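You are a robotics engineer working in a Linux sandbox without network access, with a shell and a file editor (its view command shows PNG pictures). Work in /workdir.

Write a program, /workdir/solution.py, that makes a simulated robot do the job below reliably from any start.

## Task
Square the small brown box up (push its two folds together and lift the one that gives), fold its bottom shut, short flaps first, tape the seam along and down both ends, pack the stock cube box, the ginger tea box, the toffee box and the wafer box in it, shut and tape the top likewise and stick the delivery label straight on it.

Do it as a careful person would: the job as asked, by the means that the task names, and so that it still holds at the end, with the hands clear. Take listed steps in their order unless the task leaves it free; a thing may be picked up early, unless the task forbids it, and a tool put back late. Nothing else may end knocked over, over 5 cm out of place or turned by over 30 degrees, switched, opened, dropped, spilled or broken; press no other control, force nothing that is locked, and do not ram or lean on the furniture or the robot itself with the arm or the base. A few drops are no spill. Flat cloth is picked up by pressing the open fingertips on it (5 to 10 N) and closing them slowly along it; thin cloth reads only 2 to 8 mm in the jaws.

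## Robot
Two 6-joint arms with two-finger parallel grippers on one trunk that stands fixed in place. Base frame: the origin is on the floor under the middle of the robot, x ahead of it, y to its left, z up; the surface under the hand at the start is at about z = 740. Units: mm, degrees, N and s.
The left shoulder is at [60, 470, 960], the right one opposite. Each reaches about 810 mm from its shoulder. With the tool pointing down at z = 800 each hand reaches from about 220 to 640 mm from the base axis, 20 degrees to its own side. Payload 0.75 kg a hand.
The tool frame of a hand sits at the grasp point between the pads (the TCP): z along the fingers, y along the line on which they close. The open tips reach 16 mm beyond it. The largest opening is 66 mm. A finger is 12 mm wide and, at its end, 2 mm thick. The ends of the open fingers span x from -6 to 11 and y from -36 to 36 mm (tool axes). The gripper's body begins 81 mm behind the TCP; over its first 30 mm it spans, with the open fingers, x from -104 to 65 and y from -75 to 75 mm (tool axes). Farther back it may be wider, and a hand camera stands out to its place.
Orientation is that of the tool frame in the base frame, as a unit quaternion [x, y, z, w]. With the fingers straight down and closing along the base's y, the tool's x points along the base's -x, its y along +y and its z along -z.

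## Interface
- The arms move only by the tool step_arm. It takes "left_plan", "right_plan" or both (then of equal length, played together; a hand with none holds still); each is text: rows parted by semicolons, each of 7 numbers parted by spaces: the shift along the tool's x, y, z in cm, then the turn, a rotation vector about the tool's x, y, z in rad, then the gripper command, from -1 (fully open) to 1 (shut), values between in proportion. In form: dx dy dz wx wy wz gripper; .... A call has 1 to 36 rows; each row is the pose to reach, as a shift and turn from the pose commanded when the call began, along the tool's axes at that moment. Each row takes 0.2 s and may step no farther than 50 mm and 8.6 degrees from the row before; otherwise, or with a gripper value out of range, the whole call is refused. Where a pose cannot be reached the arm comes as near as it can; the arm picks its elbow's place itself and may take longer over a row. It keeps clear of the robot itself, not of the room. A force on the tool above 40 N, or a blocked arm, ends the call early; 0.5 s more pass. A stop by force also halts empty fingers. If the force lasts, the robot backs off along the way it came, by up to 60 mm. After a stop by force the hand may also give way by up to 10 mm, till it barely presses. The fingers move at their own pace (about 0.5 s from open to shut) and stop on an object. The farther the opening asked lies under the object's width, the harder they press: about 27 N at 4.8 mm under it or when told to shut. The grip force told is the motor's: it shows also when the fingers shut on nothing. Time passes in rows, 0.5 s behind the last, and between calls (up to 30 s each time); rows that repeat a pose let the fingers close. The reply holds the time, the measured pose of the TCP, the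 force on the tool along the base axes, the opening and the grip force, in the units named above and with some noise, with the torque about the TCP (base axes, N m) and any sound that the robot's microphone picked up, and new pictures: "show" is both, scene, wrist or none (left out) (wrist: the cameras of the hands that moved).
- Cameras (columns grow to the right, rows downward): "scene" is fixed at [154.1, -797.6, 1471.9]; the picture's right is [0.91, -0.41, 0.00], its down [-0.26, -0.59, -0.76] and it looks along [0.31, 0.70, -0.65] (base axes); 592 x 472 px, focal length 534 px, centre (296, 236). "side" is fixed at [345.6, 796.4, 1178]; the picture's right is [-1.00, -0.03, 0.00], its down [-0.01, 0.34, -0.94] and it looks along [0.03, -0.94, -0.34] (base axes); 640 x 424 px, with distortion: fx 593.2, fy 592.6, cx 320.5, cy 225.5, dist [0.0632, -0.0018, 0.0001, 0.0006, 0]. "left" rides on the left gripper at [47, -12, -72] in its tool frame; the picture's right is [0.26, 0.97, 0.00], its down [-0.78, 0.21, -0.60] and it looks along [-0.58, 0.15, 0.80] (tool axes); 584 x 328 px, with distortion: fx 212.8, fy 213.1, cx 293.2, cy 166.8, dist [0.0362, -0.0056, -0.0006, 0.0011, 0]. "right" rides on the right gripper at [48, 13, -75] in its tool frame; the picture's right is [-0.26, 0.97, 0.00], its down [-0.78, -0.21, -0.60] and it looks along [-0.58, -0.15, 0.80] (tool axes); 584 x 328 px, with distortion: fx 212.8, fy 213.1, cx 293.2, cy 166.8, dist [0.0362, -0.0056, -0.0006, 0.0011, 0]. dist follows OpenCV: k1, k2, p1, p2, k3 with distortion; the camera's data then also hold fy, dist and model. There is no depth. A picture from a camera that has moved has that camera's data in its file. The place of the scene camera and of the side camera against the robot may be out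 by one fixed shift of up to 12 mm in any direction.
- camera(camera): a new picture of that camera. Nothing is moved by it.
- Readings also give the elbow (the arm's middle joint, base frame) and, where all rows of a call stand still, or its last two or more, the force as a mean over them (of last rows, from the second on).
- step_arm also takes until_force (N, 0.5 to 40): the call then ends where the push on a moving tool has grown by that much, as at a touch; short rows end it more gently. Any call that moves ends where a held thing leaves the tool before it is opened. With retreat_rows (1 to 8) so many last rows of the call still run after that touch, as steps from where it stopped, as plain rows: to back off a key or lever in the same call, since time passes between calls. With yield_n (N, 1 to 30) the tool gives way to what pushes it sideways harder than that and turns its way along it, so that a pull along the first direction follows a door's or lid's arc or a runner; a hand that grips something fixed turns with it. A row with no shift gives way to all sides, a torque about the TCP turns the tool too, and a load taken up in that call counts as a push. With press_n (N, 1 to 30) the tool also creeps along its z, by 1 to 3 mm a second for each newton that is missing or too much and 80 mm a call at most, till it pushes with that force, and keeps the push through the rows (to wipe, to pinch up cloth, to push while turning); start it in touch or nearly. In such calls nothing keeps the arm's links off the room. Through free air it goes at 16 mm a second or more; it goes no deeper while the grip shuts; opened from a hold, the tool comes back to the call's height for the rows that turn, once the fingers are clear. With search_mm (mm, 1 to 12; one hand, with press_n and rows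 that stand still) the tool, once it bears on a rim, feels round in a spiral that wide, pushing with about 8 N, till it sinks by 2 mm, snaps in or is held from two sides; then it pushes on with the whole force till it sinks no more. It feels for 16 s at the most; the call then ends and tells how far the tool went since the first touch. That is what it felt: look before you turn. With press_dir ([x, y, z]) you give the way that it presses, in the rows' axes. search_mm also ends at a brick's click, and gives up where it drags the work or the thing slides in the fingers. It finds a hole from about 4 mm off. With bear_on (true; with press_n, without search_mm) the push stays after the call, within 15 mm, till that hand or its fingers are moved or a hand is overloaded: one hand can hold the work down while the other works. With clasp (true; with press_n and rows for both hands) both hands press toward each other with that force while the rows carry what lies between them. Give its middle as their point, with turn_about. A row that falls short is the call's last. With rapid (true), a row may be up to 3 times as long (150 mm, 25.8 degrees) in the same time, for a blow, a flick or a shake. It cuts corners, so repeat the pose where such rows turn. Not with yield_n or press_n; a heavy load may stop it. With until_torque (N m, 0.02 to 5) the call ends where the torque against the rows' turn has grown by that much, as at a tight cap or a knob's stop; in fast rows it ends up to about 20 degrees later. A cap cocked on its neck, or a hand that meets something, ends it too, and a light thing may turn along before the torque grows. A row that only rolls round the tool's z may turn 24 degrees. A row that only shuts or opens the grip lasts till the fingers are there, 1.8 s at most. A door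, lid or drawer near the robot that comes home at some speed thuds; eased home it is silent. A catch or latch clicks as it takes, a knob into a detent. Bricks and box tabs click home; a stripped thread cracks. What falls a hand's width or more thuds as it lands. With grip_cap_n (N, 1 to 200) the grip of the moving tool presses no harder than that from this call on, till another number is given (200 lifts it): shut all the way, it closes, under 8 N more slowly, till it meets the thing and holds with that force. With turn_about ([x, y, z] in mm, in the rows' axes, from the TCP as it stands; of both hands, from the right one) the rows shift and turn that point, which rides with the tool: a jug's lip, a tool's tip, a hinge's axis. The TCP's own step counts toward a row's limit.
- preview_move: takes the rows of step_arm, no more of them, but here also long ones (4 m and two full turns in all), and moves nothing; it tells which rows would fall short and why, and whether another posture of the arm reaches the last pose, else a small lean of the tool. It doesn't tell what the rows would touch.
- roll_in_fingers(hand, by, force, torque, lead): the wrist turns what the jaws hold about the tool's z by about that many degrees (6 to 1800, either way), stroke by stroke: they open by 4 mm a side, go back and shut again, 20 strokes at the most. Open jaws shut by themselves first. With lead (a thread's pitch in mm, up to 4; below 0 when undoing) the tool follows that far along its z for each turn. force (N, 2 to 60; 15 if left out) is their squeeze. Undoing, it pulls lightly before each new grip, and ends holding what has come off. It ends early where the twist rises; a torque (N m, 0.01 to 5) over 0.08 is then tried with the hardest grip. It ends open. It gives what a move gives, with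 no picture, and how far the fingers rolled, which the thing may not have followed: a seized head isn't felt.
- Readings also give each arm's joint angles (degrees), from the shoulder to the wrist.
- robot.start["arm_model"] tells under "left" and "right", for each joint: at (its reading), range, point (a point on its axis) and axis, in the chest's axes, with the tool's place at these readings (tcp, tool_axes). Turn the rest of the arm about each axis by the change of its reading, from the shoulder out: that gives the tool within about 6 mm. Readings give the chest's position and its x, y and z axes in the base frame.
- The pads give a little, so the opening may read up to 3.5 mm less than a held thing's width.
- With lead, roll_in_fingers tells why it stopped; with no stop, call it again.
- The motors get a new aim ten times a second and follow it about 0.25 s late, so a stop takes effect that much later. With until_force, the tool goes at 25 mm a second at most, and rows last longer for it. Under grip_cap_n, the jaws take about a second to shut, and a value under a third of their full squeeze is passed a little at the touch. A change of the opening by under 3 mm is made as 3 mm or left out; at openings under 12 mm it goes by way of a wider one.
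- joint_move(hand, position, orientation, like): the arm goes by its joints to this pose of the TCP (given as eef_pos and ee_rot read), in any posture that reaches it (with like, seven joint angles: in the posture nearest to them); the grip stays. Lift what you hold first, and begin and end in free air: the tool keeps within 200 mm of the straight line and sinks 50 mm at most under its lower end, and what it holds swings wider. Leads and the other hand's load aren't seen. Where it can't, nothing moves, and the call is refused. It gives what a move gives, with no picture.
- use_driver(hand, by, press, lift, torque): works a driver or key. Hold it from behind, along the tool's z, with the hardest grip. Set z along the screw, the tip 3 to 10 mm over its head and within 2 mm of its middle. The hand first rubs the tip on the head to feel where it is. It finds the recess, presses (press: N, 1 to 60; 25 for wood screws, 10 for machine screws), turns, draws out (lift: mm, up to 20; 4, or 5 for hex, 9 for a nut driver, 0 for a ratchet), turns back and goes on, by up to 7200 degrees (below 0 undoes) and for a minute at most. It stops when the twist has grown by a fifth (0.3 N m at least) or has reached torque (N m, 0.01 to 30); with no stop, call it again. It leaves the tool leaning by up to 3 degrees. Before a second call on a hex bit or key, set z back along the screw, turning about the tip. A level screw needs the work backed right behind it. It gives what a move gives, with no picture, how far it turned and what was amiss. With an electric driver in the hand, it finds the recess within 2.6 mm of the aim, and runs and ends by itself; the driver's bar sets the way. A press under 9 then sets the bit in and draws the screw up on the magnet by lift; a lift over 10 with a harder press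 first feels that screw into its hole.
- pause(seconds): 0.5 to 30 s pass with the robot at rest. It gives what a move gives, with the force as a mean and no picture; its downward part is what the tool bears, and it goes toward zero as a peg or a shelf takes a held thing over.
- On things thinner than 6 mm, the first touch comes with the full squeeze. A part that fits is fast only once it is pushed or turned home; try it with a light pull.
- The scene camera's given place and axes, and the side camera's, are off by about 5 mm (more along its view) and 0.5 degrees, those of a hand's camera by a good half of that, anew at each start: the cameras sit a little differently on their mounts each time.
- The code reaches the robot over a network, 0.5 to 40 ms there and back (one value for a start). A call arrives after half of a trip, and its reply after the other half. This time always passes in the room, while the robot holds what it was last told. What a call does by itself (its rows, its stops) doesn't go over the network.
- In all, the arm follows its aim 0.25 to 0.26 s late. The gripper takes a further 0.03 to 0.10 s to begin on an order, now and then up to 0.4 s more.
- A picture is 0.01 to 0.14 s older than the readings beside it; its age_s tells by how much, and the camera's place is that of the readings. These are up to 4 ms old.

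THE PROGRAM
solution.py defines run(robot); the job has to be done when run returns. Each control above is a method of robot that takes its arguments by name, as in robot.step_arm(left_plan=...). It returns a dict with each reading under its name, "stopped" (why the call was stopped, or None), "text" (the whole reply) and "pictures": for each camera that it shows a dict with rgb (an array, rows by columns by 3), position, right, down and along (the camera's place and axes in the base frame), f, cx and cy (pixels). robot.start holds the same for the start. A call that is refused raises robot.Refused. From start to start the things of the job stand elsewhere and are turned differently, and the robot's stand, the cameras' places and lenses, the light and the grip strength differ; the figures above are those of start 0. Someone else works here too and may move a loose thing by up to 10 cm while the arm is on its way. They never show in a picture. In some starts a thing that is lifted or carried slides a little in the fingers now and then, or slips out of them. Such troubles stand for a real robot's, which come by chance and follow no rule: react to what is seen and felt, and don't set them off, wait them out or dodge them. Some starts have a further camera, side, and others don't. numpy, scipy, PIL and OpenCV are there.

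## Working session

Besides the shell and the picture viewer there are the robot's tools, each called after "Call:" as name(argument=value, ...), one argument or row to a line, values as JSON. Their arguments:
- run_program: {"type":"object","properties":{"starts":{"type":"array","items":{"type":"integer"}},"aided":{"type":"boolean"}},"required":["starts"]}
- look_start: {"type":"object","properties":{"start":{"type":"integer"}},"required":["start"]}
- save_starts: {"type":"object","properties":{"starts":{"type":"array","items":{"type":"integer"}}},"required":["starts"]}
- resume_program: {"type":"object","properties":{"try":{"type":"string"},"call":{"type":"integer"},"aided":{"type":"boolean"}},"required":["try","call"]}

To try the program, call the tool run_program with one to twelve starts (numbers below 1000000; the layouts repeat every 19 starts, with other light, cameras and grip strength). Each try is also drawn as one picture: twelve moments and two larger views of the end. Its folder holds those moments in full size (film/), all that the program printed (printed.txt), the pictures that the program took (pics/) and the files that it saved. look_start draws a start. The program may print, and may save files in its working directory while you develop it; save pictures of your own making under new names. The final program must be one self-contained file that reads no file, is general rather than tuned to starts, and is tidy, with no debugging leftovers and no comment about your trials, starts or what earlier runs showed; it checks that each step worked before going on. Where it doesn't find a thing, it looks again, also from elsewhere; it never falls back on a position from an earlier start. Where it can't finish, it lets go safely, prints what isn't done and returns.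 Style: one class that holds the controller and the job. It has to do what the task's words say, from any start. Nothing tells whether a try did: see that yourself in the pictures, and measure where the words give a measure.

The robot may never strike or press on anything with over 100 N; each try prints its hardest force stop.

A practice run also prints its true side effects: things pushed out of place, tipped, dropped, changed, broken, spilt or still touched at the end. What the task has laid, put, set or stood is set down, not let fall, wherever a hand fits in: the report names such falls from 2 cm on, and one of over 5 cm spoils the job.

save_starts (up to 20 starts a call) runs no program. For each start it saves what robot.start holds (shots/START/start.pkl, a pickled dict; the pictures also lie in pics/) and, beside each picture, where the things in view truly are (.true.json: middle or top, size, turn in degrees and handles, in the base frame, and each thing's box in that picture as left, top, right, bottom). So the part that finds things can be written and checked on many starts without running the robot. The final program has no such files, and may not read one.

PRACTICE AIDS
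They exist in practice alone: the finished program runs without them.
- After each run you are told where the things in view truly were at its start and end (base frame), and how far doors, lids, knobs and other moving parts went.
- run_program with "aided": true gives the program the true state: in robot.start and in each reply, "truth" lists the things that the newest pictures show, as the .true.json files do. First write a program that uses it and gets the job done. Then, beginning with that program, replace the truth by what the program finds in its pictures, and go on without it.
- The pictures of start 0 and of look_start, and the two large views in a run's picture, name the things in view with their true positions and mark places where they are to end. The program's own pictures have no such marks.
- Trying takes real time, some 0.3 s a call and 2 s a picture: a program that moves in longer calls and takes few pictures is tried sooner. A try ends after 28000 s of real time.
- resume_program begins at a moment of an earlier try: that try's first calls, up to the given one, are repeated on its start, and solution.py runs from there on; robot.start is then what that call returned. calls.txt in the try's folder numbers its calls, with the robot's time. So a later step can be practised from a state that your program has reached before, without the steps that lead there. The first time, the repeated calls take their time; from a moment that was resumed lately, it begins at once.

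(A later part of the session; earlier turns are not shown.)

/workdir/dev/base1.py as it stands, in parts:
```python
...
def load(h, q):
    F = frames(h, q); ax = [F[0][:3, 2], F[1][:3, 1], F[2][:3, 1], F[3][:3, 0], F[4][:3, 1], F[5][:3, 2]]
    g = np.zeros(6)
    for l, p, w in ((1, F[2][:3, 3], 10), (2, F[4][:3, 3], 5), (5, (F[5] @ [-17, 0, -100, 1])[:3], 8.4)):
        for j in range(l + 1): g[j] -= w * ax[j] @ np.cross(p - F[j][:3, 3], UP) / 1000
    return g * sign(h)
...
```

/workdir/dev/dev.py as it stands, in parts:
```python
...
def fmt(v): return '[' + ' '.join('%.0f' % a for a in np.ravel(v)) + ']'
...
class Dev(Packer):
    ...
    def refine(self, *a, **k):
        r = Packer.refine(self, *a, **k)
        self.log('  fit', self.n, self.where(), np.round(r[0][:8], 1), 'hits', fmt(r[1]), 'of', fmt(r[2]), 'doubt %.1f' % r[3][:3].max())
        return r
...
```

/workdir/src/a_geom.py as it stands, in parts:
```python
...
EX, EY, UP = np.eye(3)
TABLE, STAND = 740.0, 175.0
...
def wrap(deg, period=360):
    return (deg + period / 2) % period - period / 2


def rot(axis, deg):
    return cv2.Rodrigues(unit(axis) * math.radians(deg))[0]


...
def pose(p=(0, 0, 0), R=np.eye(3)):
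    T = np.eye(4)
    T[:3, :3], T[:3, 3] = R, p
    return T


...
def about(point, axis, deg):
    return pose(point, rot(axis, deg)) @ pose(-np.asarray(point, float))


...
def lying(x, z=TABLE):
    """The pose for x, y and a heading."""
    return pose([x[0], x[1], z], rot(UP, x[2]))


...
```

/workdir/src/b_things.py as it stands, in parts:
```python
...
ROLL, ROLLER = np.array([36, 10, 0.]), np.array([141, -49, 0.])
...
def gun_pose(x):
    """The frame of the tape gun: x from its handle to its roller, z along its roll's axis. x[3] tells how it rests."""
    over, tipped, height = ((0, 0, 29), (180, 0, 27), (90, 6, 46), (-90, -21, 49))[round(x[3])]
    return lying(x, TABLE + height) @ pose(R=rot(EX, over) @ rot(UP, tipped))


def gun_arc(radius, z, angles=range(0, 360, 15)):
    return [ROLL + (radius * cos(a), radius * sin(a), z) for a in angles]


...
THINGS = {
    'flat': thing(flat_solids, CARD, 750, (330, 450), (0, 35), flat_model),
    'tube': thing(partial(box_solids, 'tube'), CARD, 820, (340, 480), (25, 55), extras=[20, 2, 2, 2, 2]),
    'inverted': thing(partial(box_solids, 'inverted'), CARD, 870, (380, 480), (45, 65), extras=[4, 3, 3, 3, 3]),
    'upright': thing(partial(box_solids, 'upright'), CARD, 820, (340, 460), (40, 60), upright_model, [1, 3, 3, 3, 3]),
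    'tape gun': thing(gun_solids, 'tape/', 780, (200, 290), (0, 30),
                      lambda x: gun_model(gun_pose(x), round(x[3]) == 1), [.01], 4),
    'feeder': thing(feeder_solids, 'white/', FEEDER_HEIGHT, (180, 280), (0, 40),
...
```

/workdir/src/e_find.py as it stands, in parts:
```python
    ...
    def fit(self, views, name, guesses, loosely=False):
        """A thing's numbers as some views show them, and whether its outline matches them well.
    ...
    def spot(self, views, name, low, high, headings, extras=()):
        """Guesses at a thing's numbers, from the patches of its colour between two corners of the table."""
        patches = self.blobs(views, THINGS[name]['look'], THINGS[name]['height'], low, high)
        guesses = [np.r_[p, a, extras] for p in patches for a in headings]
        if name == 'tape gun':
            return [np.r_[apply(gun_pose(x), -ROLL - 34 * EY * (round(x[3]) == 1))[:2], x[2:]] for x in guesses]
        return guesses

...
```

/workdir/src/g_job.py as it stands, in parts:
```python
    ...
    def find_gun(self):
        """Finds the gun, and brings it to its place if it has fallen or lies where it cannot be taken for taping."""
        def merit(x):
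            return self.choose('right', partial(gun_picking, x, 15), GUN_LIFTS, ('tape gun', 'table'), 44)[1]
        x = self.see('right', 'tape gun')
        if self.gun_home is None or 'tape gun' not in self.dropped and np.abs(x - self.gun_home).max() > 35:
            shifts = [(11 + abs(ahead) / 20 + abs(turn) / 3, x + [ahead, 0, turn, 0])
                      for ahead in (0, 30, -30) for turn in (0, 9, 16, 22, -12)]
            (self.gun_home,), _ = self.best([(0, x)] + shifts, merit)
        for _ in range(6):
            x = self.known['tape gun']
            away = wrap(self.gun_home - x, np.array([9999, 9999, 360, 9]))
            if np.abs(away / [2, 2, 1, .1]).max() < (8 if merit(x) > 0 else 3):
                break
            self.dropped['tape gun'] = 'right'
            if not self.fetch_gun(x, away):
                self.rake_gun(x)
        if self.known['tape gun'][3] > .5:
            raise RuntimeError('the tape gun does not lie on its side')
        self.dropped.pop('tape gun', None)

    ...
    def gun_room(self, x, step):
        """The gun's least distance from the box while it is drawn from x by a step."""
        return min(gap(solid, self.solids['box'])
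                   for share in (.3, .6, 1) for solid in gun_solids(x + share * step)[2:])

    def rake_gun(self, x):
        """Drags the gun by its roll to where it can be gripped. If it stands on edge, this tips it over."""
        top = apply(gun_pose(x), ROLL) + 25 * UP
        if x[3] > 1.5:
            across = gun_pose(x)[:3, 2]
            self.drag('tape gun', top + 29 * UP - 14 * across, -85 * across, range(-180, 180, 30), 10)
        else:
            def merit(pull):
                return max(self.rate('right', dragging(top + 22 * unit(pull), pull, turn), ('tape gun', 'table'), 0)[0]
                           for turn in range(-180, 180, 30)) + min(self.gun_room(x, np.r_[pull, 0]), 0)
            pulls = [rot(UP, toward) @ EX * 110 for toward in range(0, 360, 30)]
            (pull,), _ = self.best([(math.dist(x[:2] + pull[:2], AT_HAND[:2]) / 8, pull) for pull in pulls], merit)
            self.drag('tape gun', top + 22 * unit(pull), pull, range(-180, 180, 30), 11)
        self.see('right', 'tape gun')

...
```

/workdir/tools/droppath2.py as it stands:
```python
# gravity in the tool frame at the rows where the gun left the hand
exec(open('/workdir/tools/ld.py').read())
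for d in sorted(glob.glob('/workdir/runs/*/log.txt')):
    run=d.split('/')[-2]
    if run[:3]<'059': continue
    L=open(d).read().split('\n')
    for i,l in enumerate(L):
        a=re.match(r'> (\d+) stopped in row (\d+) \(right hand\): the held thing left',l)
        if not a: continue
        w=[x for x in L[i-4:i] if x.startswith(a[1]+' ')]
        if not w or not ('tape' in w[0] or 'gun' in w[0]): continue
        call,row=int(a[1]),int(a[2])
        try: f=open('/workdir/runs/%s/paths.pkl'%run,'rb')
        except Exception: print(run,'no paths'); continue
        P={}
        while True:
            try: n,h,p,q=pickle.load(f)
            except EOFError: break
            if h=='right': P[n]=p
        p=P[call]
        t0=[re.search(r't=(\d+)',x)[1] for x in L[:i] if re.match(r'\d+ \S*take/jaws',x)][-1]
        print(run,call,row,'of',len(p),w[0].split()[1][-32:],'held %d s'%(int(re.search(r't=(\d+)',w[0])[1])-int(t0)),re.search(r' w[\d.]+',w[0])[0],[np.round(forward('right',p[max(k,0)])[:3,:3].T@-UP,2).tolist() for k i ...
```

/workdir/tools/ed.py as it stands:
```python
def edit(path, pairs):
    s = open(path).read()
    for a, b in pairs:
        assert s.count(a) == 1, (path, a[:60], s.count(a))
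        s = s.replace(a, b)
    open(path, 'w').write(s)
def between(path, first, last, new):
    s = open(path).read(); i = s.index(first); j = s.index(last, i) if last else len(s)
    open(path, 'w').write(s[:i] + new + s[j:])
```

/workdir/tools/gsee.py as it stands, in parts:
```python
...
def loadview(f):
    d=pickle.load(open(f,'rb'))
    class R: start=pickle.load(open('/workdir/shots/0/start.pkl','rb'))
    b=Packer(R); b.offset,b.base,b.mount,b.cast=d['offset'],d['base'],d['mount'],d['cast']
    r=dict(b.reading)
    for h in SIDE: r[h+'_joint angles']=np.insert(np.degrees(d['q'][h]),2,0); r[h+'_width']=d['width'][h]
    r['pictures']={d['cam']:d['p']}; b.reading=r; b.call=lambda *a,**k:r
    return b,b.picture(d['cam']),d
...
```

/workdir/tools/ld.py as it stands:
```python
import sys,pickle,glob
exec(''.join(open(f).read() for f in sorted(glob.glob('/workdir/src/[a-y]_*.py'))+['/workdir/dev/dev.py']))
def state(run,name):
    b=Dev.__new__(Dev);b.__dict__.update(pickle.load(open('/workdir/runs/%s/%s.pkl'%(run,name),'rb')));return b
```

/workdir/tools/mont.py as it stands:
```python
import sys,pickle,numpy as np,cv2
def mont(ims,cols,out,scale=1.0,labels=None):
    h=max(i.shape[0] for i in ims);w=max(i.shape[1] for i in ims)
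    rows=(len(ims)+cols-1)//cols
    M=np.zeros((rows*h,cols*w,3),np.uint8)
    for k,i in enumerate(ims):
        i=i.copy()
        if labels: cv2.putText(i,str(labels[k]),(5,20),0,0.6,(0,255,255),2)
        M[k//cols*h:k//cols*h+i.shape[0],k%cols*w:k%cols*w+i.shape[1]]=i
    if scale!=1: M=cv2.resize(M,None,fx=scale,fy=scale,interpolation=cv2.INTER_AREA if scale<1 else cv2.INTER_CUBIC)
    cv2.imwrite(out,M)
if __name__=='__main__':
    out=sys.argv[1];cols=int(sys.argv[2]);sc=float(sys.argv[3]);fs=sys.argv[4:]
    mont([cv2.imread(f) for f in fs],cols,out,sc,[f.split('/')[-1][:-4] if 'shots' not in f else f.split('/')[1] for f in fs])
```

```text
Could not find what has fallen: the tape gun is not to be seen.
Could not find what has fallen: the tape gun is not to be seen.
Could not find what has fallen: the tape gun is not to be seen.
Could not find what has fallen: the tape gun is not to be seen.
Could not find what has fallen: the tape gun is not to be seen.
Could not find what has fallen: the tape gun is not to be seen.
Could not find what has fallen: the tape gun is not to be seen.
Not done: pick up the fallen tape gun.

start 259: the program ran to its end; ended at 1312 s after 475 calls; force stops 0; side effects: none; picture: runs/107_start259/film.png
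truly, at the start (base frame, mm): small brown box middle [375.0, -162.0, 742.0], turned -86.0 degrees; stock cube box middle [292.0, -3.0, 755.0], turned 175.0 degrees; small brown box inside top [331.0, -165.0, 818.0], turned -86.0 degrees; ginger tea box middle [338.0, 165.0, 760.0], turned -4.0 degrees; toffee box middle [424.0, 55.0, 756.0], turned 36.0 degrees; wafer box middle [282.0, 277.0, 759.0], turned 164.0 degrees; delivery label middle [543.0, 120.0, 815.0], turned -65.0 degrees; small brown box left wall middle [373.0, -127.0, 748.0], turned to 2.0 degrees (shut 90.0, open 0.0); small brown box left bottom flap middle [288.0, -133.0, 748.0], turned to 0.0 degrees (shut 90.0, open 0.0); small brown box left top flap middle [457.0, -121.0, 748.0], turned to 0.0 degrees (shut 90.0, open 0.0); small brown box front bottom flap middle [286.0, -168.0, 742.0], turned to 0.0 degrees (shut 90.0, open 0.0); small brown box front top flap middle [464.0, -155.0, 742.0], turned to 0.0 degrees (shut 90.0, open 0.0); small brown box back wall middle [386.0, -311.0, 751.0], turned to 178.0 degrees (shut 90.0, open 0.0); small brown box back bottom flap middle [297.0, -317.0, 751.0], turned to 0.0 degrees (shut 90.0, open 0.0); small brown box back top flap middle [474.0, -305.0, 751.0], turned to 0.0 degrees (shut 90.0, open 0.0); small brown box right wall middle [388.0, -346.0, 744.0], turned to 2.0 degrees (shut 90.0, open 0.0)
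truly, at the end (base frame, mm): small brown box middle [398.0, -52.0, 792.0], turned -36.0 degrees; stock cube box middle [338.0, -49.0, 762.0], turned -36.0 degrees; small brown box inside top [353.0, -114.0, 748.0], turned -36.0 degrees; ginger tea box middle [422.0, -106.0, 767.0], turned 146.0 degrees; toffee box middle [289.0, -114.0, 763.0], turned 145.0 degrees; wafer box middle [375.0, -176.0, 766.0], turned 144.0 degrees; delivery label middle [365.0, -94.0, 845.0], turned -125.0 degrees; red tape gun middle [408.0, -519.0, 769.0], turned 9.0 degrees; small brown box back top flap middle [331.0, -146.0, 843.0], turned to 90.2 degrees (shut 90.0, open 0.0); small brown box back wall middle [308.0, -177.0, 792.0], turned to 90.4 degrees (shut 90.0, open 0.0); small brown box right wall middle [444.0, -180.0, 792.0], turned to 89.6 degrees (shut 90.0, open 0.0)
truly, parts that move: small brown box left wall turns from 90 (shut) to 0 (open) degrees: 2 at the start, 2 to 89.7 on the way, 89.6 at the end; small brown box left bottom flap turns from 90 (shut) to 0 (open) degrees: 0 at the start, 0 to 128.1 on the way, 89.7 at the end; small brown box left top flap turns from 90 (shut) to 0 (open) degrees: 0 at the start, 0 to 120.9 on the way, 90 at the end; small brown box front bottom flap turns from 90 (shut) to 0 (open) degrees: 0 at the start, -1.5 to 90.3 on the way, 90 at the end; small brown box front top flap turns from 90 (shut) to 0 (open) degrees: 0 at the start, -24.3 to 90.3 on the way, 90.3 at the end; small brown box back wall turns from 90 (shut) to 0 (open) degrees: 178 at the start, 90.3 to 178 on the way, 90.4 at the end; small brown box back bottom flap turns from 90 (shut) to 0 (open) degrees: 0 at the start, -6.3 to 90.3 on the way, 90 at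 the end; small brown box back top flap turns from 90 (shut) to 0 (open) degrees: 0 at the start, -24.9 to 90.3 on the way, 90.2 at the end
The box is packed, taped and labelled.

start 260: the program ran to its end; ended at 1577 s after 579 calls; force stops 0; side effects: none; picture: runs/107_start260/film.png
truly, at the start (base frame, mm): stock cube box middle [299.0, -30.0, 755.0], turned -13.0 degrees; small brown box inside top [371.0, -223.0, 818.0], turned -106.0 degrees; ginger tea box middle [273.0, 90.0, 760.0], turned 53.0 degrees; toffee box middle [449.0, -18.0, 756.0], turned 66.0 degrees; wafer box middle [518.0, 146.0, 759.0], turned -11.0 degrees; delivery label middle [596.0, 19.0, 815.0], turned -91.0 degrees; small brown box back top flap middle [457.0, -405.0, 751.0], turned to 0.0 degrees (shut 90.0, open 0.0); small brown box back wall middle [372.0, -380.0, 751.0], turned to 178.0 degrees (shut 90.0, open 0.0); small brown box right top flap middle [444.0, -437.0, 744.0], turned to -0.0 degrees (shut 90.0, open 0.0); small brown box right wall middle [362.0, -414.0, 744.0], turned to 2.0 degrees (shut 90.0, open 0.0); small brown box front top flap middle [499.0, -261.0, 742.0], turned to 0.0 degrees (shut 90.0, open 0.0); small brown box back bottom flap middle [287.0, -355.0, 751.0], turned to 0.0 degrees (shut 90.0, open 0.0); small brown box left top flap middle [505.0, -226.0, 748.0], turned to 0.0 degrees (shut 90.0, open 0.0); small brown box right bottom flap middle [281.0, -390.0, 744.0], turned to -0.0 degrees (shut 90.0, open 0.0); small brown box left wall middle [424.0, -202.0, 748.0], turned to 2.0 degrees (shut 90.0, open 0.0); small brown box front bottom flap middle [328.0, -211.0, 742.0], turned to 0.0 degrees (shut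 90.0, open 0.0)
truly, at the end (base frame, mm): small brown box middle [380.0, -52.0, 792.0], turned -30.0 degrees; stock cube box middle [318.0, -49.0, 762.0], turned 150.0 degrees; small brown box inside top [341.0, -119.0, 748.0], turned -30.0 degrees; ginger tea box middle [364.0, -177.0, 767.0], turned -36.0 degrees; toffee box middle [277.0, -120.0, 763.0], turned 153.0 degrees; wafer box middle [404.0, -101.0, 766.0], turned -30.0 degrees; delivery label middle [352.0, -99.0, 845.0], turned -123.0 degrees; small brown box back top flap middle [322.0, -152.0, 843.0], turned to 90.2 degrees (shut 90.0, open 0.0); red tape gun middle [399.0, -664.0, 769.0], turned 21.0 degrees; small brown box back wall middle [303.0, -185.0, 792.0], turned to 90.4 degrees (shut 90.0, open 0.0); small brown box right top flap middle [405.0, -156.0, 839.0], turned to 89.9 degrees (shut 90.0, open 0.0); small brown box right wall middle [438.0, -175.0, 792.0], turned to 89.6 degrees (shut 90.0, open 0.0)
truly, parts that move: small brown box back top flap turns from 90 (shut) to 0 (open) degrees: 0 at the start, -25.3 to 90.3 on the way, 90.2 at the end; small brown box back wall turns from 90 (shut) to 0 (open) degrees: 178 at the start, 88 to 178 on the way, 90.4 at the end; small brown box right top flap turns from 90 (shut) to 0 (open) degrees: -0 at the start, -0 to 122.3 on the way, 89.9 at the end; small brown box right wall turns from 90 (shut) to 0 (open) degrees: 2 at the start, 2 to 92 on the way, 89.6 at the end; small brown box front top flap turns from 90 (shut) to 0 (open) degrees: 0 at the start, -20.1 to 90.3 on the way, 90.2 at the end; small brown box back bottom flap turns from 90 (shut) to 0 (open) degrees: 0 at the start, -10.8 to 90.3 on the way, 90 at the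 end; small brown box left top flap turns from 90 (shut) to 0 (open) degrees: 0 at the start, 0 to 115.4 on the way, 89.9 at the end; small brown box right bottom flap turns from 90 (shut) to 0 (open) degrees: -0 at the start, -0 to 115 on the way, 89.7 at the end
Could not shut and tape its bottom: the long flap has jammed on a short one.
Could not shut and tape the top: a move was stopped in row 6 (right hand): the held thing left the tool; the commanded pose is now the measured one.
The box is packed, taped and labelled.

start 261: the program ran to its end; ended at 1324 s after 468 calls; force stops 0; side effects: none; picture: runs/107_start261/film.png
truly, at the start (base frame, mm): small brown box middle [390.0, -75.0, 742.0], turned -90.0 degrees; stock cube box middle [315.0, 94.0, 755.0], turned -118.0 degrees; small brown box inside top [345.0, -75.0, 818.0], turned -90.0 degrees; ginger tea box middle [398.0, 232.0, 760.0], turned 8.0 degrees; toffee box middle [455.0, 147.0, 756.0], turned -86.0 degrees; wafer box middle [436.0, 321.0, 759.0], turned 7.0 degrees; delivery label middle [545.0, 180.0, 815.0], turned -90.0 degrees; small brown box left bottom flap middle [305.0, -40.0, 748.0], turned to 0.0 degrees (shut 90.0, open 0.0); small brown box front bottom flap middle [301.0, -75.0, 742.0], turned to 0.0 degrees (shut 90.0, open 0.0); small brown box left wall middle [390.0, -40.0, 748.0], turned to 2.0 degrees (shut 90.0, open 0.0); small brown box back bottom flap middle [301.0, -225.0, 751.0], turned to 0.0 degrees (shut 90.0, open 0.0); small brown box back wall middle [390.0, -225.0, 751.0], turned to 178.0 degrees (shut 90.0, open 0.0); small brown box left top flap middle [475.0, -40.0, 748.0], turned to 0.0 degrees (shut 90.0, open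 0.0); small brown box front top flap middle [479.0, -75.0, 742.0], turned to 0.0 degrees (shut 90.0, open 0.0); small brown box right bottom flap middle [305.0, -260.0, 744.0], turned to -0.0 degrees (shut 90.0, open 0.0); small brown box right wall middle [390.0, -260.0, 744.0], turned to 2.0 degrees (shut 90.0, open 0.0)
truly, at the end (base frame, mm): small brown box middle [394.0, -52.0, 792.0], turned -30.0 degrees; stock cube box middle [332.0, -57.0, 762.0], turned -29.0 degrees; small brown box inside top [355.0, -118.0, 748.0], turned -30.0 degrees; ginger tea box middle [422.0, -106.0, 767.0], turned 151.0 degrees; toffee box middle [297.0, -127.0, 763.0], turned -31.0 degrees; wafer box middle [380.0, -179.0, 766.0], turned 148.0 degrees; delivery label middle [368.0, -94.0, 845.0], turned -122.0 degrees; red tape gun middle [420.0, -490.0, 769.0], turned 9.0 degrees; small brown box back top flap middle [336.0, -151.0, 843.0], turned to 90.2 degrees (shut 90.0, open 0.0); small brown box back wall middle [317.0, -184.0, 792.0], turned to 90.2 degrees (shut 90.0, open 0.0); small brown box right top flap middle [419.0, -155.0, 839.0], turned to 90.0 degrees (shut 90.0, open 0.0); small brown box right wall middle [452.0, -175.0, 792.0], turned to 89.8 degrees (shut 90.0, open 0.0); small brown box left top flap middle [292.0, -80.0, 839.0], turned to 90.0 degrees (shut 90.0, open 0.0); small brown box front top flap middle [375.0, -84.0, 843.0], turned to 90.3 degrees (shut 90.0, open 0.0)
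truly, parts that move: small brown box left bottom flap turns from 90 (shut) to 0 (open) degrees: 0 at the start, 0 to 122.3 on the way, 89.7 at the end; small brown box front bottom flap turns from 90 (shut) to 0 (open) degrees: 0 at the start, -1.5 to 90.3 on the way, 90 at the end; small brown box left wall turns from 90 (shut) to 0 (open) degrees: 2 at the start, 2 to 93.3 on the way, 89.8 at the end; small brown box back bottom flap turns from 90 (shut) to 0 (open) degrees: 0 at the start, -9.6 to 90.3 on the way, 90 at the end; small brown box back wall turns from 90 (shut) to 0 (open) degrees: 178 at the start, 86.7 to 178 on the way, 90.2 at the end; small brown box left top flap turns from 90 (shut) to 0 (open) degrees: 0 at the start, 0 to 122.4 on the way, 90 at the end; small brown box front top flap turns from 90 (shut) to 0 (open) degrees: 0 at the start, -23 to 90.3 on the way, 90.3 at the end; small brown box right bottom flap turns from 90 (shut) to 0 (open) degrees: -0 at the start, -0 to 121.4 on the way, 89.7 at the end
The box is packed, taped and labelled.

start 262: the program ran to its end; ended at 1486 s after 558 calls; force stops 1, the hardest at 40 N; side effects: none; picture: runs/107_start262/film.png
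truly, at the start (base frame, mm): stock cube box middle [253.0, 12.0, 755.0], turned 117.0 degrees; small brown box inside top [227.0, -202.0, 818.0], turned -76.0 degrees; ginger tea box middle [280.0, 212.0, 760.0], turned -116.0 degrees; toffee box middle [389.0, -7.0, 756.0], turned -14.0 degrees; wafer box middle [370.0, 105.0, 759.0], turned -82.0 degrees; delivery label middle [529.0, -11.0, 815.0], turned -86.0 degrees; label feeder middle [555.0, -9.0, 777.0], turned -86.0 degrees; small brown box left top flap middle [344.0, -136.0, 748.0], turned to 0.0 degrees (shut 90.0, open 0.0); small brown box front top flap middle [356.0, -170.0, 742.0], turned to 0.0 degrees (shut 90.0, open 0.0); small brown box left wall middle [262.0, -157.0, 748.0], turned to 2.0 degrees (shut 90.0, open 0.0); small brown box back top flap middle [392.0, -315.0, 751.0], turned to 0.0 degrees (shut 90.0, open 0.0); small brown box back wall middle [306.0, -336.0, 751.0], turned to 178.0 degrees (shut 90.0, open 0.0); small brown box right top flap middle [397.0, -350.0, 744.0], turned to -0.0 degrees (shut 90.0, open 0.0); small brown box right wall middle [314.0, -371.0, 744.0], turned to 2.0 degrees (shut 90.0, open 0.0); small brown box left bottom flap middle [179.0, -177.0, 748.0], turned to 0.0 degrees (shut 90.0, open 0.0); small brown box back bottom flap middle [220.0, -358.0, 751.0], turned to 0.0 degrees (shut 90.0, open 0.0)
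truly, at the end (base frame, mm): small brown box middle [303.0, -160.0, 792.0], turned -2.0 degrees; stock cube box middle [254.0, -195.0, 762.0], turned 178.0 degrees; small brown box inside top [301.0, -237.0, 748.0], turned -2.0 degrees; ginger tea box middle [351.0, -283.0, 767.0], turned -1.0 degrees; toffee box middle [252.0, -274.0, 763.0], turned 177.0 degrees; wafer box middle [357.0, -200.0, 766.0], turned -1.0 degrees; delivery label middle [325.0, -203.0, 845.0], turned -91.0 degrees; small brown box back top flap middle [300.0, -275.0, 843.0], turned to 90.2 degrees (shut 90.0, open 0.0); small brown box back wall middle [299.0, -313.0, 792.0], turned to 90.4 degrees (shut 90.0, open 0.0); small brown box right top flap middle [375.0, -239.0, 839.0], turned to 89.9 degrees (shut 90.0, open 0.0); small brown box left top flap middle [227.0, -234.0, 839.0], turned to 89.9 degrees (shut 90.0, open 0.0); small brown box front top flap middle [302.0, -198.0, 843.0], turned to 90.2 degrees (shut 90.0, open 0.0); red tape gun middle [419.0, -547.0, 769.0], turned 19.0 degrees; small brown box right wall middle [413.0, -241.0, 792.0], turned to 89.6 degrees (shut 90.0, open 0.0); small brown box left wall middle [189.0, -233.0, 792.0], turned to 89.6 degrees (shut 90.0, open 0.0); small brown box back bottom flap middle [300.0, -275.0, 742.0], turned to 90.0 degrees (shut 90.0, open 0.0)
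truly, parts that move: small brown box left top flap turns from 90 (shut) to 0 (open) degrees: 0 at the start, 0 to 117 on the way, 89.9 at the end; small brown box front top flap turns from 90 (shut) to 0 (open) degrees: 0 at the start, -21.6 to 90.3 on the way, 90.2 at the end; small brown box left wall turns from 90 (shut) to 0 (open) degrees: 2 at the start, 2 to 91.6 on the way, 89.6 at the end; small brown box back top flap turns from 90 (shut) to 0 (open) degrees: 0 at the start, -25.3 to 90.3 on the way, 90.2 at the end; small brown box back wall turns from 90 (shut) to 0 (open) degrees: 178 at the start, 88.4 to 178 on the way, 90.4 at the end; small brown box right top flap turns from 90 (shut) to 0 (open) degrees: -0 at the start, -0 to 119.5 on the way, 89.9 at the end; small brown box right wall turns from 90 (shut) to 0 (open) degrees: 2 at the start, 2 to 91.6 on the way, 89.6 at the end; small brown box left bottom flap turns from 90 (shut) to 0 (open) degrees: 0 at the start, -0.1 to 121.4 on the way, 89.7 at the end
The box is packed, taped and labelled.

start 263: the program ran to its end; ended at 1673 s after 604 calls; force stops 0; side effects: none; picture: runs/107_start263/film.png
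truly, at the start (base frame, mm): small brown box middle [385.0, -172.0, 742.0], turned -81.0 degrees; stock cube box middle [573.0, -47.0, 755.0], turned -34.0 degrees; small brown box inside top [341.0, -179.0, 818.0], turned -81.0 degrees; ginger tea box middle [416.0, 98.0, 760.0], turned -3.0 degrees; toffee box middle [485.0, 173.0, 756.0], turned -11.0 degrees; wafer box middle [441.0, 8.0, 759.0], turned 174.0 degrees; delivery label middle [642.0, 94.0, 815.0], turned -89.0 degrees; small brown box back wall middle [409.0, -320.0, 751.0], turned to 178.0 degrees (shut 90.0, open 0.0); small brown box back bottom flap middle [321.0, -334.0, 751.0], turned to 0.0 degrees (shut 90.0, open 0.0); small brown box right wall middle [414.0, -355.0, 744.0], turned to 2.0 degrees (shut 90.0, open 0.0); small brown box front bottom flap middle [297.0, -186.0, 742.0], turned to 0.0 degrees (shut 90.0, open 0.0); small brown box left wall middle [379.0, -137.0, 748.0], turned to 2.0 degrees (shut 90.0, open 0.0); small brown box right bottom flap middle [330.0, -368.0, 744.0], turned to -0.0 degrees (shut 90.0, open 0.0); small brown box left bottom flap middle [295.0, -150.0, 748.0], turned to 0.0 degrees (shut 90.0, open 0.0); small brown box back top flap middle [496.0, -306.0, 751.0], turned to 0.0 degrees (shut 90.0, open 0.0); small brown box front top flap middle [473.0, -158.0, 742.0], turned to 0.0 degrees (shut 90.0, open 0.0)
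truly, at the end (base frame, mm): small brown box middle [434.0, -53.0, 792.0], turned -32.0 degrees; stock cube box middle [374.0, -56.0, 762.0], turned 148.0 degrees; small brown box inside top [393.0, -119.0, 748.0], turned -32.0 degrees; ginger tea box middle [416.0, -187.0, 767.0], turned 150.0 degrees; toffee box middle [328.0, -126.0, 763.0], turned -32.0 degrees; wafer box middle [457.0, -113.0, 766.0], turned -30.0 degrees; delivery label middle [402.0, -95.0, 845.0], turned -122.0 degrees; small brown box back top flap middle [373.0, -152.0, 843.0], turned to 90.2 degrees (shut 90.0, open 0.0); small brown box back wall middle [353.0, -184.0, 792.0], turned to 90.2 degrees (shut 90.0, open 0.0); small brown box right top flap middle [456.0, -158.0, 839.0], turned to 89.9 degrees (shut 90.0, open 0.0); small brown box right wall middle [488.0, -178.0, 792.0], turned to 89.8 degrees (shut 90.0, open 0.0); small brown box left top flap middle [331.0, -80.0, 839.0], turned to 89.9 degrees (shut 90.0, open 0.0)
truly, parts that move: small brown box back wall turns from 90 (shut) to 0 (open) degrees: 178 at the start, 90.1 to 178 on the way, 90.2 at the end; small brown box back bottom flap turns from 90 (shut) to 0 (open) degrees: 0 at the start, -10.2 to 90.3 on the way, 90 at the end; small brown box right wall turns from 90 (shut) to 0 (open) degrees: 2 at the start, 2 to 89.9 on the way, 89.8 at the end; small brown box front bottom flap turns from 90 (shut) to 0 (open) degrees: 0 at the start, -1.4 to 90.3 on the way, 90 at the end; small brown box left wall turns from 90 (shut) to 0 (open) degrees: 2 at the start, 2 to 89.9 on the way, 89.8 at the end; small brown box right bottom flap turns from 90 (shut) to 0 (open) degrees: -0 at the start, -0 to 121.7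 on the way, 89.7 at the end; small brown box left bottom flap turns from 90 (shut) to 0 (open) degrees: 0 at the start, 0 to 124.3 on the way, 89.7 at the end; small brown box back top flap turns from 90 (shut) to 0 (open) degrees: 0 at the start, -24.4 to 90.3 on the way, 90.2 at the end
Could not square the box: the right hand cannot get at its work.
Could not pack 1 of the goods: the box has been moved.
Could not stick the label on: the label is not to be seen.
The box is packed, taped and labelled.

start 264: the program ran to its end; ended at 1514 s after 592 calls; force stops 0; side effects: none; picture: runs/107_start264/film.png
truly, at the start (base frame, mm): small brown box middle [460.0, -143.0, 742.0], turned -124.0 degrees; stock cube box middle [283.0, -21.0, 755.0], turned 27.0 degrees; small brown box inside top [423.0, -118.0, 818.0], turned -124.0 degrees; ginger tea box middle [271.0, 144.0, 760.0], turned -119.0 degrees; toffee box middle [459.0, 93.0, 756.0], turned 177.0 degrees; wafer box middle [428.0, 205.0, 759.0], turned 154.0 degrees; delivery label middle [566.0, 138.0, 815.0], turned -107.0 degrees; small brown box back wall middle [377.0, -267.0, 751.0], turned to 178.0 degrees (shut 90.0, open 0.0); small brown box back bottom flap middle [303.0, -217.0, 751.0], turned to 0.0 degrees (shut 90.0, open 0.0); small brown box right bottom flap middle [287.0, -249.0, 744.0], turned to -0.0 degrees (shut 90.0, open 0.0); small brown box right wall middle [357.0, -296.0, 744.0], turned to 2.0 degrees (shut 90.0, open 0.0); small brown box front bottom flap middle [387.0, -93.0, 742.0], turned to 0.0 degrees (shut 90.0, open 0.0); small brown box back top flap middle [451.0, -317.0, 751.0], turned to 0.0 degrees (shut 90.0, open 0.0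); small brown box left bottom flap middle [410.0, -66.0, 748.0], turned to 0.0 degrees (shut 90.0, open 0.0); small brown box left wall middle [480.0, -113.0, 748.0], turned to 2.0 degrees (shut 90.0, open 0.0); small brown box right top flap middle [428.0, -344.0, 744.0], turned to -0.0 degrees (shut 90.0, open 0.0)
truly, at the end (base frame, mm): small brown box middle [397.0, -50.0, 792.0], turned -33.0 degrees; stock cube box middle [332.0, -54.0, 762.0], turned 147.0 degrees; small brown box inside top [355.0, -115.0, 748.0], turned -33.0 degrees; ginger tea box middle [414.0, -113.0, 767.0], turned 147.0 degrees; toffee box middle [285.0, -121.0, 763.0], turned 147.0 degrees; wafer box middle [375.0, -179.0, 766.0], turned 146.0 degrees; delivery label middle [372.0, -92.0, 845.0], turned -123.0 degrees; red tape gun middle [492.0, -491.0, 769.0], turned 24.0 degrees; small brown box back top flap middle [334.0, -147.0, 843.0], turned to 90.2 degrees (shut 90.0, open 0.0); small brown box back wall middle [313.0, -179.0, 792.0], turned to 90.2 degrees (shut 90.0, open 0.0); small brown box right top flap middle [417.0, -155.0, 839.0], turned to 89.9 degrees (shut 90.0, open 0.0); small brown box right wall middle [449.0, -176.0, 792.0], turned to 89.8 degrees (shut 90.0, open 0.0); small brown box front top flap middle [376.0, -82.0, 843.0], turned to 90.3 degrees (shut 90.0, open 0.0); small brown box left top flap middle [293.0, -74.0, 839.0], turned to 89.9 degrees (shut 90.0, open 0.0)
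truly, parts that move: small brown box back wall turns from 90 (shut) to 0 (open) degrees: 178 at the start, 85.6 to 178 on the way, 90.2 at the end; small brown box back bottom flap turns from 90 (shut) to 0 (open) degrees: 0 at the start, -10.4 to 90.3 on the way, 90 at the end; small brown box right bottom flap turns from 90 (shut) to 0 (open) degrees: -0 at the start, -0 to 122.5 on the way, 89.7 at the end; small brown box right wall turns from 90 (shut) to 0 (open) degrees: 2 at the start, 2 to 94.4 on the way, 89.8 at the end; small brown box front bottom flap turns from 90 (shut) to 0 (open) degrees: 0 at the start, -1.5 to 90.3 on the way, 90 at the end; small brown box back top flap turns from 90 (shut) to 0 (open) degrees: 0 at the start, -24.7 to 90.3 on the way, 90.2 at the end; small brown box left bottom flap turns from 90 (shut) to 0 (open) degrees: 0 at the start, 0 to 124.8 on the way, 89.7 at the end; small brown box left wall turns from 90 (shut) to 0 (open) degrees: 2 at the start, 2 to 94.4 on the way, 89.8 at the end
Could not shut and tape the top: a move was stopped in row 31 (right hand): the held thing left the tool; the commanded pose is now the measured one.
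The box is packed, taped and labelled.

start 265: the program ran to its end; ended at 1273 s after 462 calls; force stops 0; side effects: none; picture: runs/107_start265/film.png
truly, at the start (base frame, mm): small brown box middle [397.0, -169.0, 742.0], turned -91.0 degrees; stock cube box middle [330.0, 8.0, 755.0], turned -89.0 degrees; small brown box inside top [353.0, -168.0, 818.0], turned -91.0 degrees; ginger tea box middle [351.0, 223.0, 760.0], turned -37.0 degrees; toffee box middle [477.0, 22.0, 756.0], turned 29.0 degrees; wafer box middle [470.0, 142.0, 759.0], turned 71.0 degrees; delivery label middle [614.0, 124.0, 815.0], turned -114.0 degrees; small brown box left bottom flap middle [313.0, -132.0, 748.0], turned to 0.0 degrees (shut 90.0, open 0.0); small brown box left wall middle [398.0, -134.0, 748.0], turned to 2.0 degrees (shut 90.0, open 0.0); small brown box front bottom flap middle [309.0, -167.0, 742.0], turned to 0.0 degrees (shut 90.0, open 0.0); small brown box left top flap middle [483.0, -136.0, 748.0], turned to 0.0 degrees (shut 90.0, open 0.0); label feeder middle [638.0, 114.0, 777.0], turned -114.0 degrees; small brown box back bottom flap middle [305.0, -317.0, 751.0], turned to 0.0 degrees (shut 90.0, open 0.0); small brown box back wall middle [394.0, -319.0, 751.0], turned to 178.0 degrees (shut 90.0, open 0.0); small brown box front top flap middle [486.0, -171.0, 742.0], turned to 0.0 degrees (shut 90.0, open 0.0); small brown box right bottom flap middle [309.0, -353.0, 744.0], turned to -0.0 degrees (shut 90.0, open 0.0)
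truly, at the end (base frame, mm): small brown box middle [400.0, -55.0, 792.0], turned -34.0 degrees; stock cube box middle [337.0, -56.0, 762.0], turned -34.0 degrees; small brown box inside top [357.0, -119.0, 748.0], turned -34.0 degrees; ginger tea box middle [378.0, -185.0, 767.0], turned -34.0 degrees; toffee box middle [294.0, -123.0, 763.0], turned 147.0 degrees; wafer box middle [424.0, -116.0, 766.0], turned 149.0 degrees; delivery label middle [375.0, -93.0, 845.0], turned -124.0 degrees; red tape gun middle [459.0, -558.0, 769.0], turned 31.0 degrees; small brown box back top flap middle [336.0, -151.0, 843.0], turned to 90.2 degrees (shut 90.0, open 0.0); small brown box back wall middle [315.0, -183.0, 792.0], turned to 90.2 degrees (shut 90.0, open 0.0); small brown box right top flap middle [419.0, -160.0, 839.0], turned to 90.0 degrees (shut 90.0, open 0.0); small brown box right wall middle [450.0, -182.0, 792.0], turned to 89.8 degrees (shut 90.0, open 0.0); small brown box front top flap middle [379.0, -87.0, 843.0], turned to 90.3 degrees (shut 90.0, open 0.0); small brown box left top flap middle [297.0, -78.0, 839.0], turned to 90.0 degrees (shut 90.0, open 0.0)
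truly, parts that move: small brown box left bottom flap turns from 90 (shut) to 0 (open) degrees: 0 at the start, 0 to 127.8 on the way, 89.7 at the end; small brown box left wall turns from 90 (shut) to 0 (open) degrees: 2 at the start, 2 to 90.8 on the way, 89.8 at the end; small brown box front bottom flap turns from 90 (shut) to 0 (open) degrees: 0 at the start, -1.2 to 90.3 on the way, 90 at the end; small brown box left top flap turns from 90 (shut) to 0 (open) degrees: 0 at the start, 0 to 123.7 on the way, 90 at the end; small brown box back bottom flap turns from 90 (shut) to 0 (open) degrees: 0 at the start, -11.5 to 90.3 on the way, 90 at the end; small brown box back wall turns from 90 (shut) to 0 (open) degrees: 178 at the start, 89.2 to 178 on the way, 90.2 at the end; small brown box front top flap turns from 90 (shut) to 0 (open) degrees: 0 at the start, -24.9 to 90.3 on the way, 90.3 at the end; small brown box right bottom flap turns from 90 (shut) to 0 (open) degrees: -0 at the start, -0 to 126.6 on the way, 89.7 at the end
The box is packed, taped and labelled.
```

```bash
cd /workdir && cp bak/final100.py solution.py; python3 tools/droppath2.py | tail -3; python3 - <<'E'
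exec(open('/workdir/tools/ld.py').read())
for run in ('107_start258','106_start249'):
    fs=sorted(glob.glob('/workdir/runs/%s/[0-9]*.pk'%run),key=lambda f:int(f.split('/')[-1][:-3])); out=[]
    for f in fs:
        n=int(f.split('/')[-1][:-3])
        if n<440 or n>600: continue
        d=pickle.load(open(f,'rb')); t=[t for t in d['truth'] or [] if t['name']==GUN]
        if t and t[0]['centre'][2]>800 and t[0]['centre'][2]<830: out.append('%d%s'%(n,d['cam'][0])); last=t[0]
    print(run,out,last)
E
./lg 107_start258 440 520 | grep "fit\|TROUBLE\|MARK" | cut -c1-130
```

```text
107_start258 451 21 of 36 e/put_back/put/reach/travel:1099 held 112 s  w0.0 [[0.59, -0.77, 0.25], [0.8, -0.56, 0.23], [0.87, -0.44, 0.22]]
107_start260 494 6 of 6 e/put_back/put/reach/travel:1099 held 121 s  w0.0 [[0.02, 0.96, 0.26], [0.08, 0.95, 0.29], [0.2, 0.92, 0.33]]
107_start264 463 31 of 36 seal/tape/take_gun/move:2113 held 7 s  w0.0 [[-0.06, 0.69, 0.72], [0.01, 0.81, 0.58], [0.08, 0.9, 0.42]]
107_start258 ['460r', '462r', '465r', '468r', '472l', '473r', '475l', '476r', '477s', '481r', '483r', '486r', '489r', '493l', '494r', '496l', '497r', '498s', '502r', '504r', '507r', '510r', '514l', '515r', '517l', '518r', '519s', '523r', '525r', '528r', '531r', '535l', '536r', '538l', '539r', '540s', '546r', '581r', '583r', '586r', '589r', '593l', '594r', '596l', '597r', '598s'] {'name': 'red tape gun', 'centre': [466.0, -339.0, 817.0], 'size': [307.0, 125.0, 58.0], 'yaw': 76.0, 'tilt': 90, 'foot_top_z': [694.0, 940.0], 'handles': [[447.0, -414.0, 873.0]]}
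106_start249 ['518l', '519r', '521l', '522r', '530r', '531s', '535r', '537r', '540r', '545l', '546r', '548l', '549r', '550s', '554r', '556r', '559r', '564l', '565r', '567l', '568r', '569s', '573r', '575r', '578r', '581r', '585l', '586r', '588l', '589r', '590s', '594r', '596r', '598r', '600r'] {'name': 'red tape gun', 'centre': [483.0, -170.0, 814.0], 'size': [307.0, 125.0, 58.0], 'yaw': 32.0, 'tilt': 90, 'foot_top_z': [709.0, 918.0], 'handles': [[411.0, -215.0, 858.0]]}
TROUBLE 453 shut and tape the top RuntimeError('a move was stopped in row 21 (right hand): the held thing left the tool
MARK T454 call 454
fit 460 see/fit:1303 [ 478. -365. 97.6 3. ] hits [24] of [68] doubt 1.5
fit 462 see/fit:1303 [ 477.9 -366.2 97.7 3. ] hits [24 10] of [68 73] doubt 1.4
fit 465 see/fit:1303 [ 467.5 -361.3 81.5 3. ] hits [15 25] of [73 77] doubt 1.3
fit 468 see/fit:1303 [ 465.3 -348.8 75.1 3. ] hits [28 8] of [77 64] doubt 1.2
fit 476 seek/fit:1318 [ 484. -335.6 101. 3. ] hits [0 13 3 21] of [0 32 34 57] doubt 1.2
TROUBLE 476 find what has fallen RuntimeError('the tape gun is not to be seen') ['find_fallen:1940', 'find_gun:2049', 'see:2467', 
MARK T477 call 477
fit 481 see/fit:1303 [ 479.5 -366.2 100.5 3. ] hits [19] of [57] doubt 2.7
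fit 483 see/fit:1303 [ 473.3 -353.2 88.2 3. ] hits [11 29] of [55 69] doubt 1.4
fit 486 see/fit:1303 [ 473.3 -353.5 88.2 3. ] hits [29 14] of [66 66] doubt 1.4
fit 489 see/fit:1303 [ 468.3 -350.2 79.1 3. ] hits [18 31] of [59 95] doubt 0.9
fit 497 seek/fit:1318 [ 484.7 -332.5 101.6 3. ] hits [0 16 3 20] of [0 38 42 56] doubt 1.2
TROUBLE 497 find what has fallen RuntimeError('the tape gun is not to be seen') ['find_fallen:1940', 'find_gun:2049', 'see:2467', 
MARK T498 call 498
fit 502 see/fit:1303 [ 473.4 -377.7 92.4 3. ] hits [26] of [79] doubt 3.1
fit 504 see/fit:1303 [ 473.3 -378. 92.3 3. ] hits [25 12] of [78 64] doubt 2.6
fit 507 see/fit:1303 [ 475.5 -341.4 87.6 3. ] hits [13 23] of [67 70] doubt 1.4
fit 510 see/fit:1303 [ 471.2 -340.9 80.8 3. ] hits [27 18] of [70 53] doubt 1.1
fit 518 seek/fit:1318 [ 484.7 -341. 101.9 3. ] hits [0 9 2 21] of [0 25 15 55] doubt 1.3
TROUBLE 518 find what has fallen RuntimeError('the tape gun is not to be seen') ['find_fallen:1940', 'find_gun:2049', 'see:2467', 
MARK T519 call 519
```

```bash
cd /workdir && python3 - <<'E'
exec(open('/workdir/tools/ld.py').read())
exec(open('/workdir/tools/mont.py').read().split("if __name__")[0])
ims=[];L=[]
for run,n in (('107_start258',477),('107_start258',465),('107_start258',489),('107_start258',546),('106_start249',531),('106_start249',578)):
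    d=pickle.load(open('/workdir/runs/%s/%d.pk'%(run,n),'rb')); im=d['p']['rgb'][...,::-1]
    ims.append(np.ascontiguousarray(im[-328:,:584])); L.append('%s %d'%(run[-3:],n))
mont(ims,3,'/workdir/view/fallen_b.png',.9,L)
E
```

```text
(no output)
```

View /workdir/view/fallen_b.png

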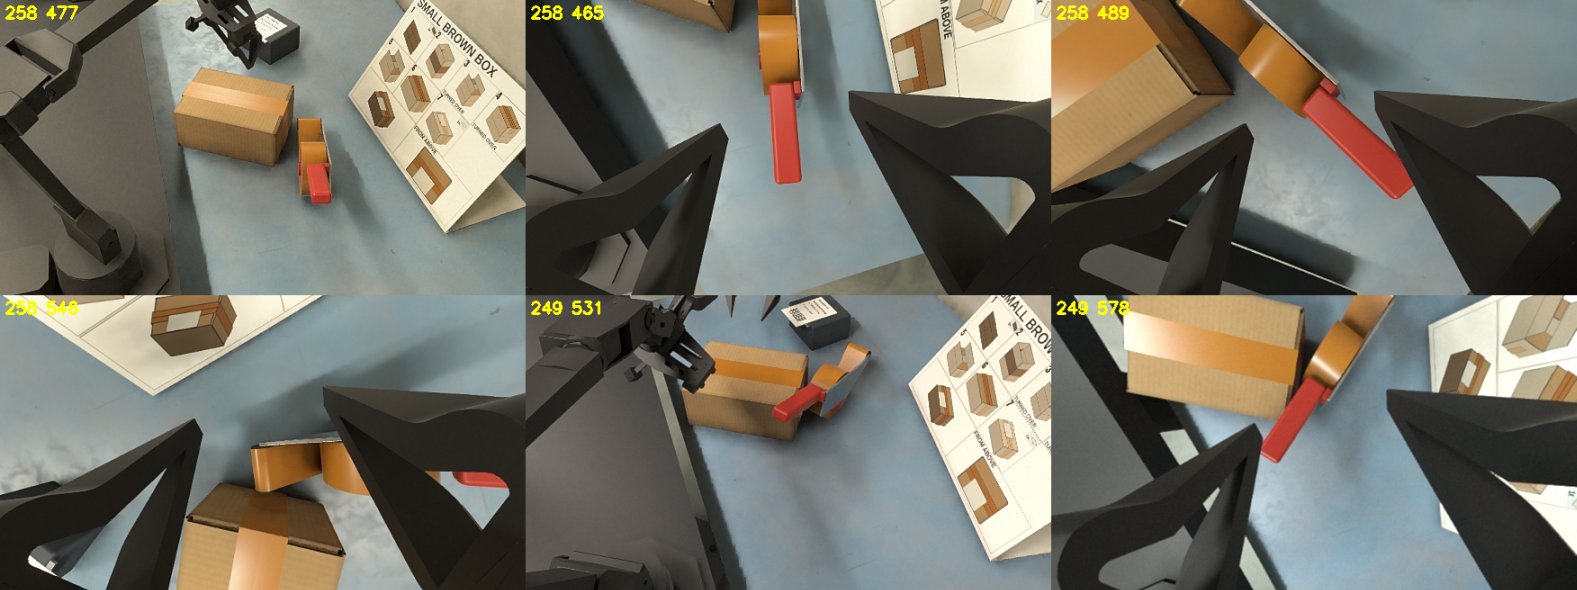

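```bash
cd /workdir && python3 - <<'E'
exec(open('/workdir/tools/ed.py').read())
edit('/workdir/src/b_things.py',[
('''    """The frame of the tape gun: x from its handle to its roller, z along its roll's axis. x[3] tells how it rests."""
    over, tipped, height = ((0, 0, 29), (180, 0, 27), (90, 6, 46), (-90, -21, 49))[round(x[3])]
    return lying(x, TABLE + height) @ pose(R=rot(EX, over) @ rot(UP, tipped))
''','''    """The frame of the tape gun: x from its handle to its roller, z along its roll's axis.

    x[3] tells how it rests: on its plate (0), its other side (1), its sole (2) or its roll (3, more as it rocks).
    """
    over, tipped, height = ((0, 0, 29), (180, 0, 27), (90, 6, 46), (-90, -21, 49))[min(round(x[3]), 3)]
    rocked = about(ROLL, UP, 15 * max(x[3] - 3, 0))
    return lying(x, TABLE + height) @ pose(R=rot(EX, over) @ rot(UP, tipped)) @ rocked
'''),
("round(x[3]) == 1), [.01], 4),","round(x[3]) == 1), [.2], 8),"),
])
edit('/workdir/src/g_job.py',[
("np.array([9999, 9999, 360, 9]))","np.array([9999, 9999, 360, 99]))"),
("""            across = gun_pose(x)[:3, 2]
""","""            across = max((side * gun_pose(x)[:3, 2] for side in (1, -1)),
                         key=lambda across: min(self.gun_room(x, np.r_[-110 * across, 0]), 0))
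"""),
])
E
cat > /tmp/a.py <<'E'
exec(open('/workdir/tools/gsee.py').read().split("if __name__")[0])
from multiprocessing import Pool
def one(a):
    run,n=a
    b,v,d=loadview('/workdir/runs/%s/%d.pk'%(run,n)); t0=time.process_time()
    g=[g for rest in range(8) for g in b.spot([v],'tape gun',(100,-900),(850,100),np.arange(0,360,20),rest)]
    if not g: return '%s %d none'%a
    x,sure=b.fit([v],'tape gun',g); t=[t for t in d['truth'] if t['name']==GUN]
    r=b.refine([v],THINGS['tape gun']['model'],x,np.array(THINGS['tape gun']['spread']))
    return '%s %d %s %.1f %s %s/%s true %s cpu %.0f'%(run[-3:],n,fmt([*gun_pose(x)[:3,3],wrap(x[2])]),x[3],sure,fmt(r[1]),fmt(r[2]),[(fmt(a['centre']),a['yaw']) for a in t],time.process_time()-t0)
jobs=[('107_start258',n) for n in (460,462,465,468,481,483,486,489,502,504)]+[('106_start249',n) for n in (535,537,540,554,556,559,573,575,578,581)]+[('105_start249',n) for n in (572,574,577,625,627)]
with Pool(4) as p: print('\n'.join(p.map(one,jobs)))
E
python3 /tmp/a.py
```

```text
258 460 [468 -342 816 77] 5.9 True [64]/[78] true [('[466 -339 817]', 76.0)] cpu 0
258 462 [467 -343 816 77] 5.9 True [61]/[81] true [('[466 -339 817]', 76.0)] cpu 0
258 465 [471 -326 799 75] 4.0 False [32]/[80] true [('[466 -339 817]', 76.0)] cpu 0
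258 468 [468 -340 816 75] 5.9 True [46]/[74] true [('[466 -339 817]', 76.0)] cpu 0
258 481 [468 -343 815 79] 5.8 True [52]/[63] true [('[466 -339 817]', 76.0)] cpu 0
258 483 [471 -338 799 80] 4.0 True [39]/[73] true [('[466 -339 817]', 76.0)] cpu 0
258 486 [469 -341 814 79] 5.7 True [60]/[75] true [('[466 -339 817]', 76.0)] cpu 0
258 489 [469 -328 799 73] 4.0 False [35]/[101] true [('[466 -339 817]', 76.0)] cpu 0
258 502 [467 -345 817 76] 6.0 True [81]/[97] true [('[466 -339 817]', 76.0)] cpu 1
258 504 [470 -373 799 86] 4.1 False [26]/[66] true [('[466 -339 817]', 76.0)] cpu 0
249 535 [398 -216 786 36] 2.0 True [23]/[45] true [('[483 -170 814]', 32.0)] cpu 0
249 537 [453 -114 767 145] 1.0 False [10]/[77] true [('[483 -170 814]', 32.0)] cpu 0
249 540 [466 -117 816 -167] 6.0 False [10]/[60] true [('[483 -170 814]', 32.0)] cpu 0
249 554 [398 -66 808 -60] 5.0 False [0]/[17] true [('[483 -170 814]', 32.0)] cpu 0
249 556 [393 -96 786 -20] 2.0 False [0]/[23] true [('[483 -170 814]', 32.0)] cpu 0
249 559 [406 -135 786 8] 2.0 False [20]/[78] true [('[483 -170 814]', 32.0)] cpu 1
249 573 [459 -130 767 158] 1.0 False [4]/[63] true [('[483 -170 814]', 32.0)] cpu 0
249 575 [484 -166 814 33] 5.7 True [55]/[88] true [('[483 -170 814]', 32.0)] cpu 0
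249 578 [483 -168 815 33] 5.8 True [45]/[81] true [('[483 -170 814]', 32.0)] cpu 0
249 581 [405 -161 786 20] 2.0 False [14]/[51] true [('[483 -170 814]', 32.0)] cpu 0
249 572 [374 -230 786 -34] 2.0 False [8]/[51] true [('[483 -184 812]', 51.0)] cpu 0
249 574 [418 -244 789 -154] 3.0 False [7]/[70] true [('[483 -184 812]', 51.0)] cpu 0
249 577 [485 -182 814 51] 5.8 True [55]/[87] true [('[483 -184 812]', 51.0)] cpu 0
249 625 [436 -242 808 50] 4.9 False [18]/[44] true [('[445 -231 789]', 50.0)] cpu 0
249 627 [449 -226 790 51] 3.1 True [60]/[76] true [('[445 -231 789]', 50.0)] cpu 1
```

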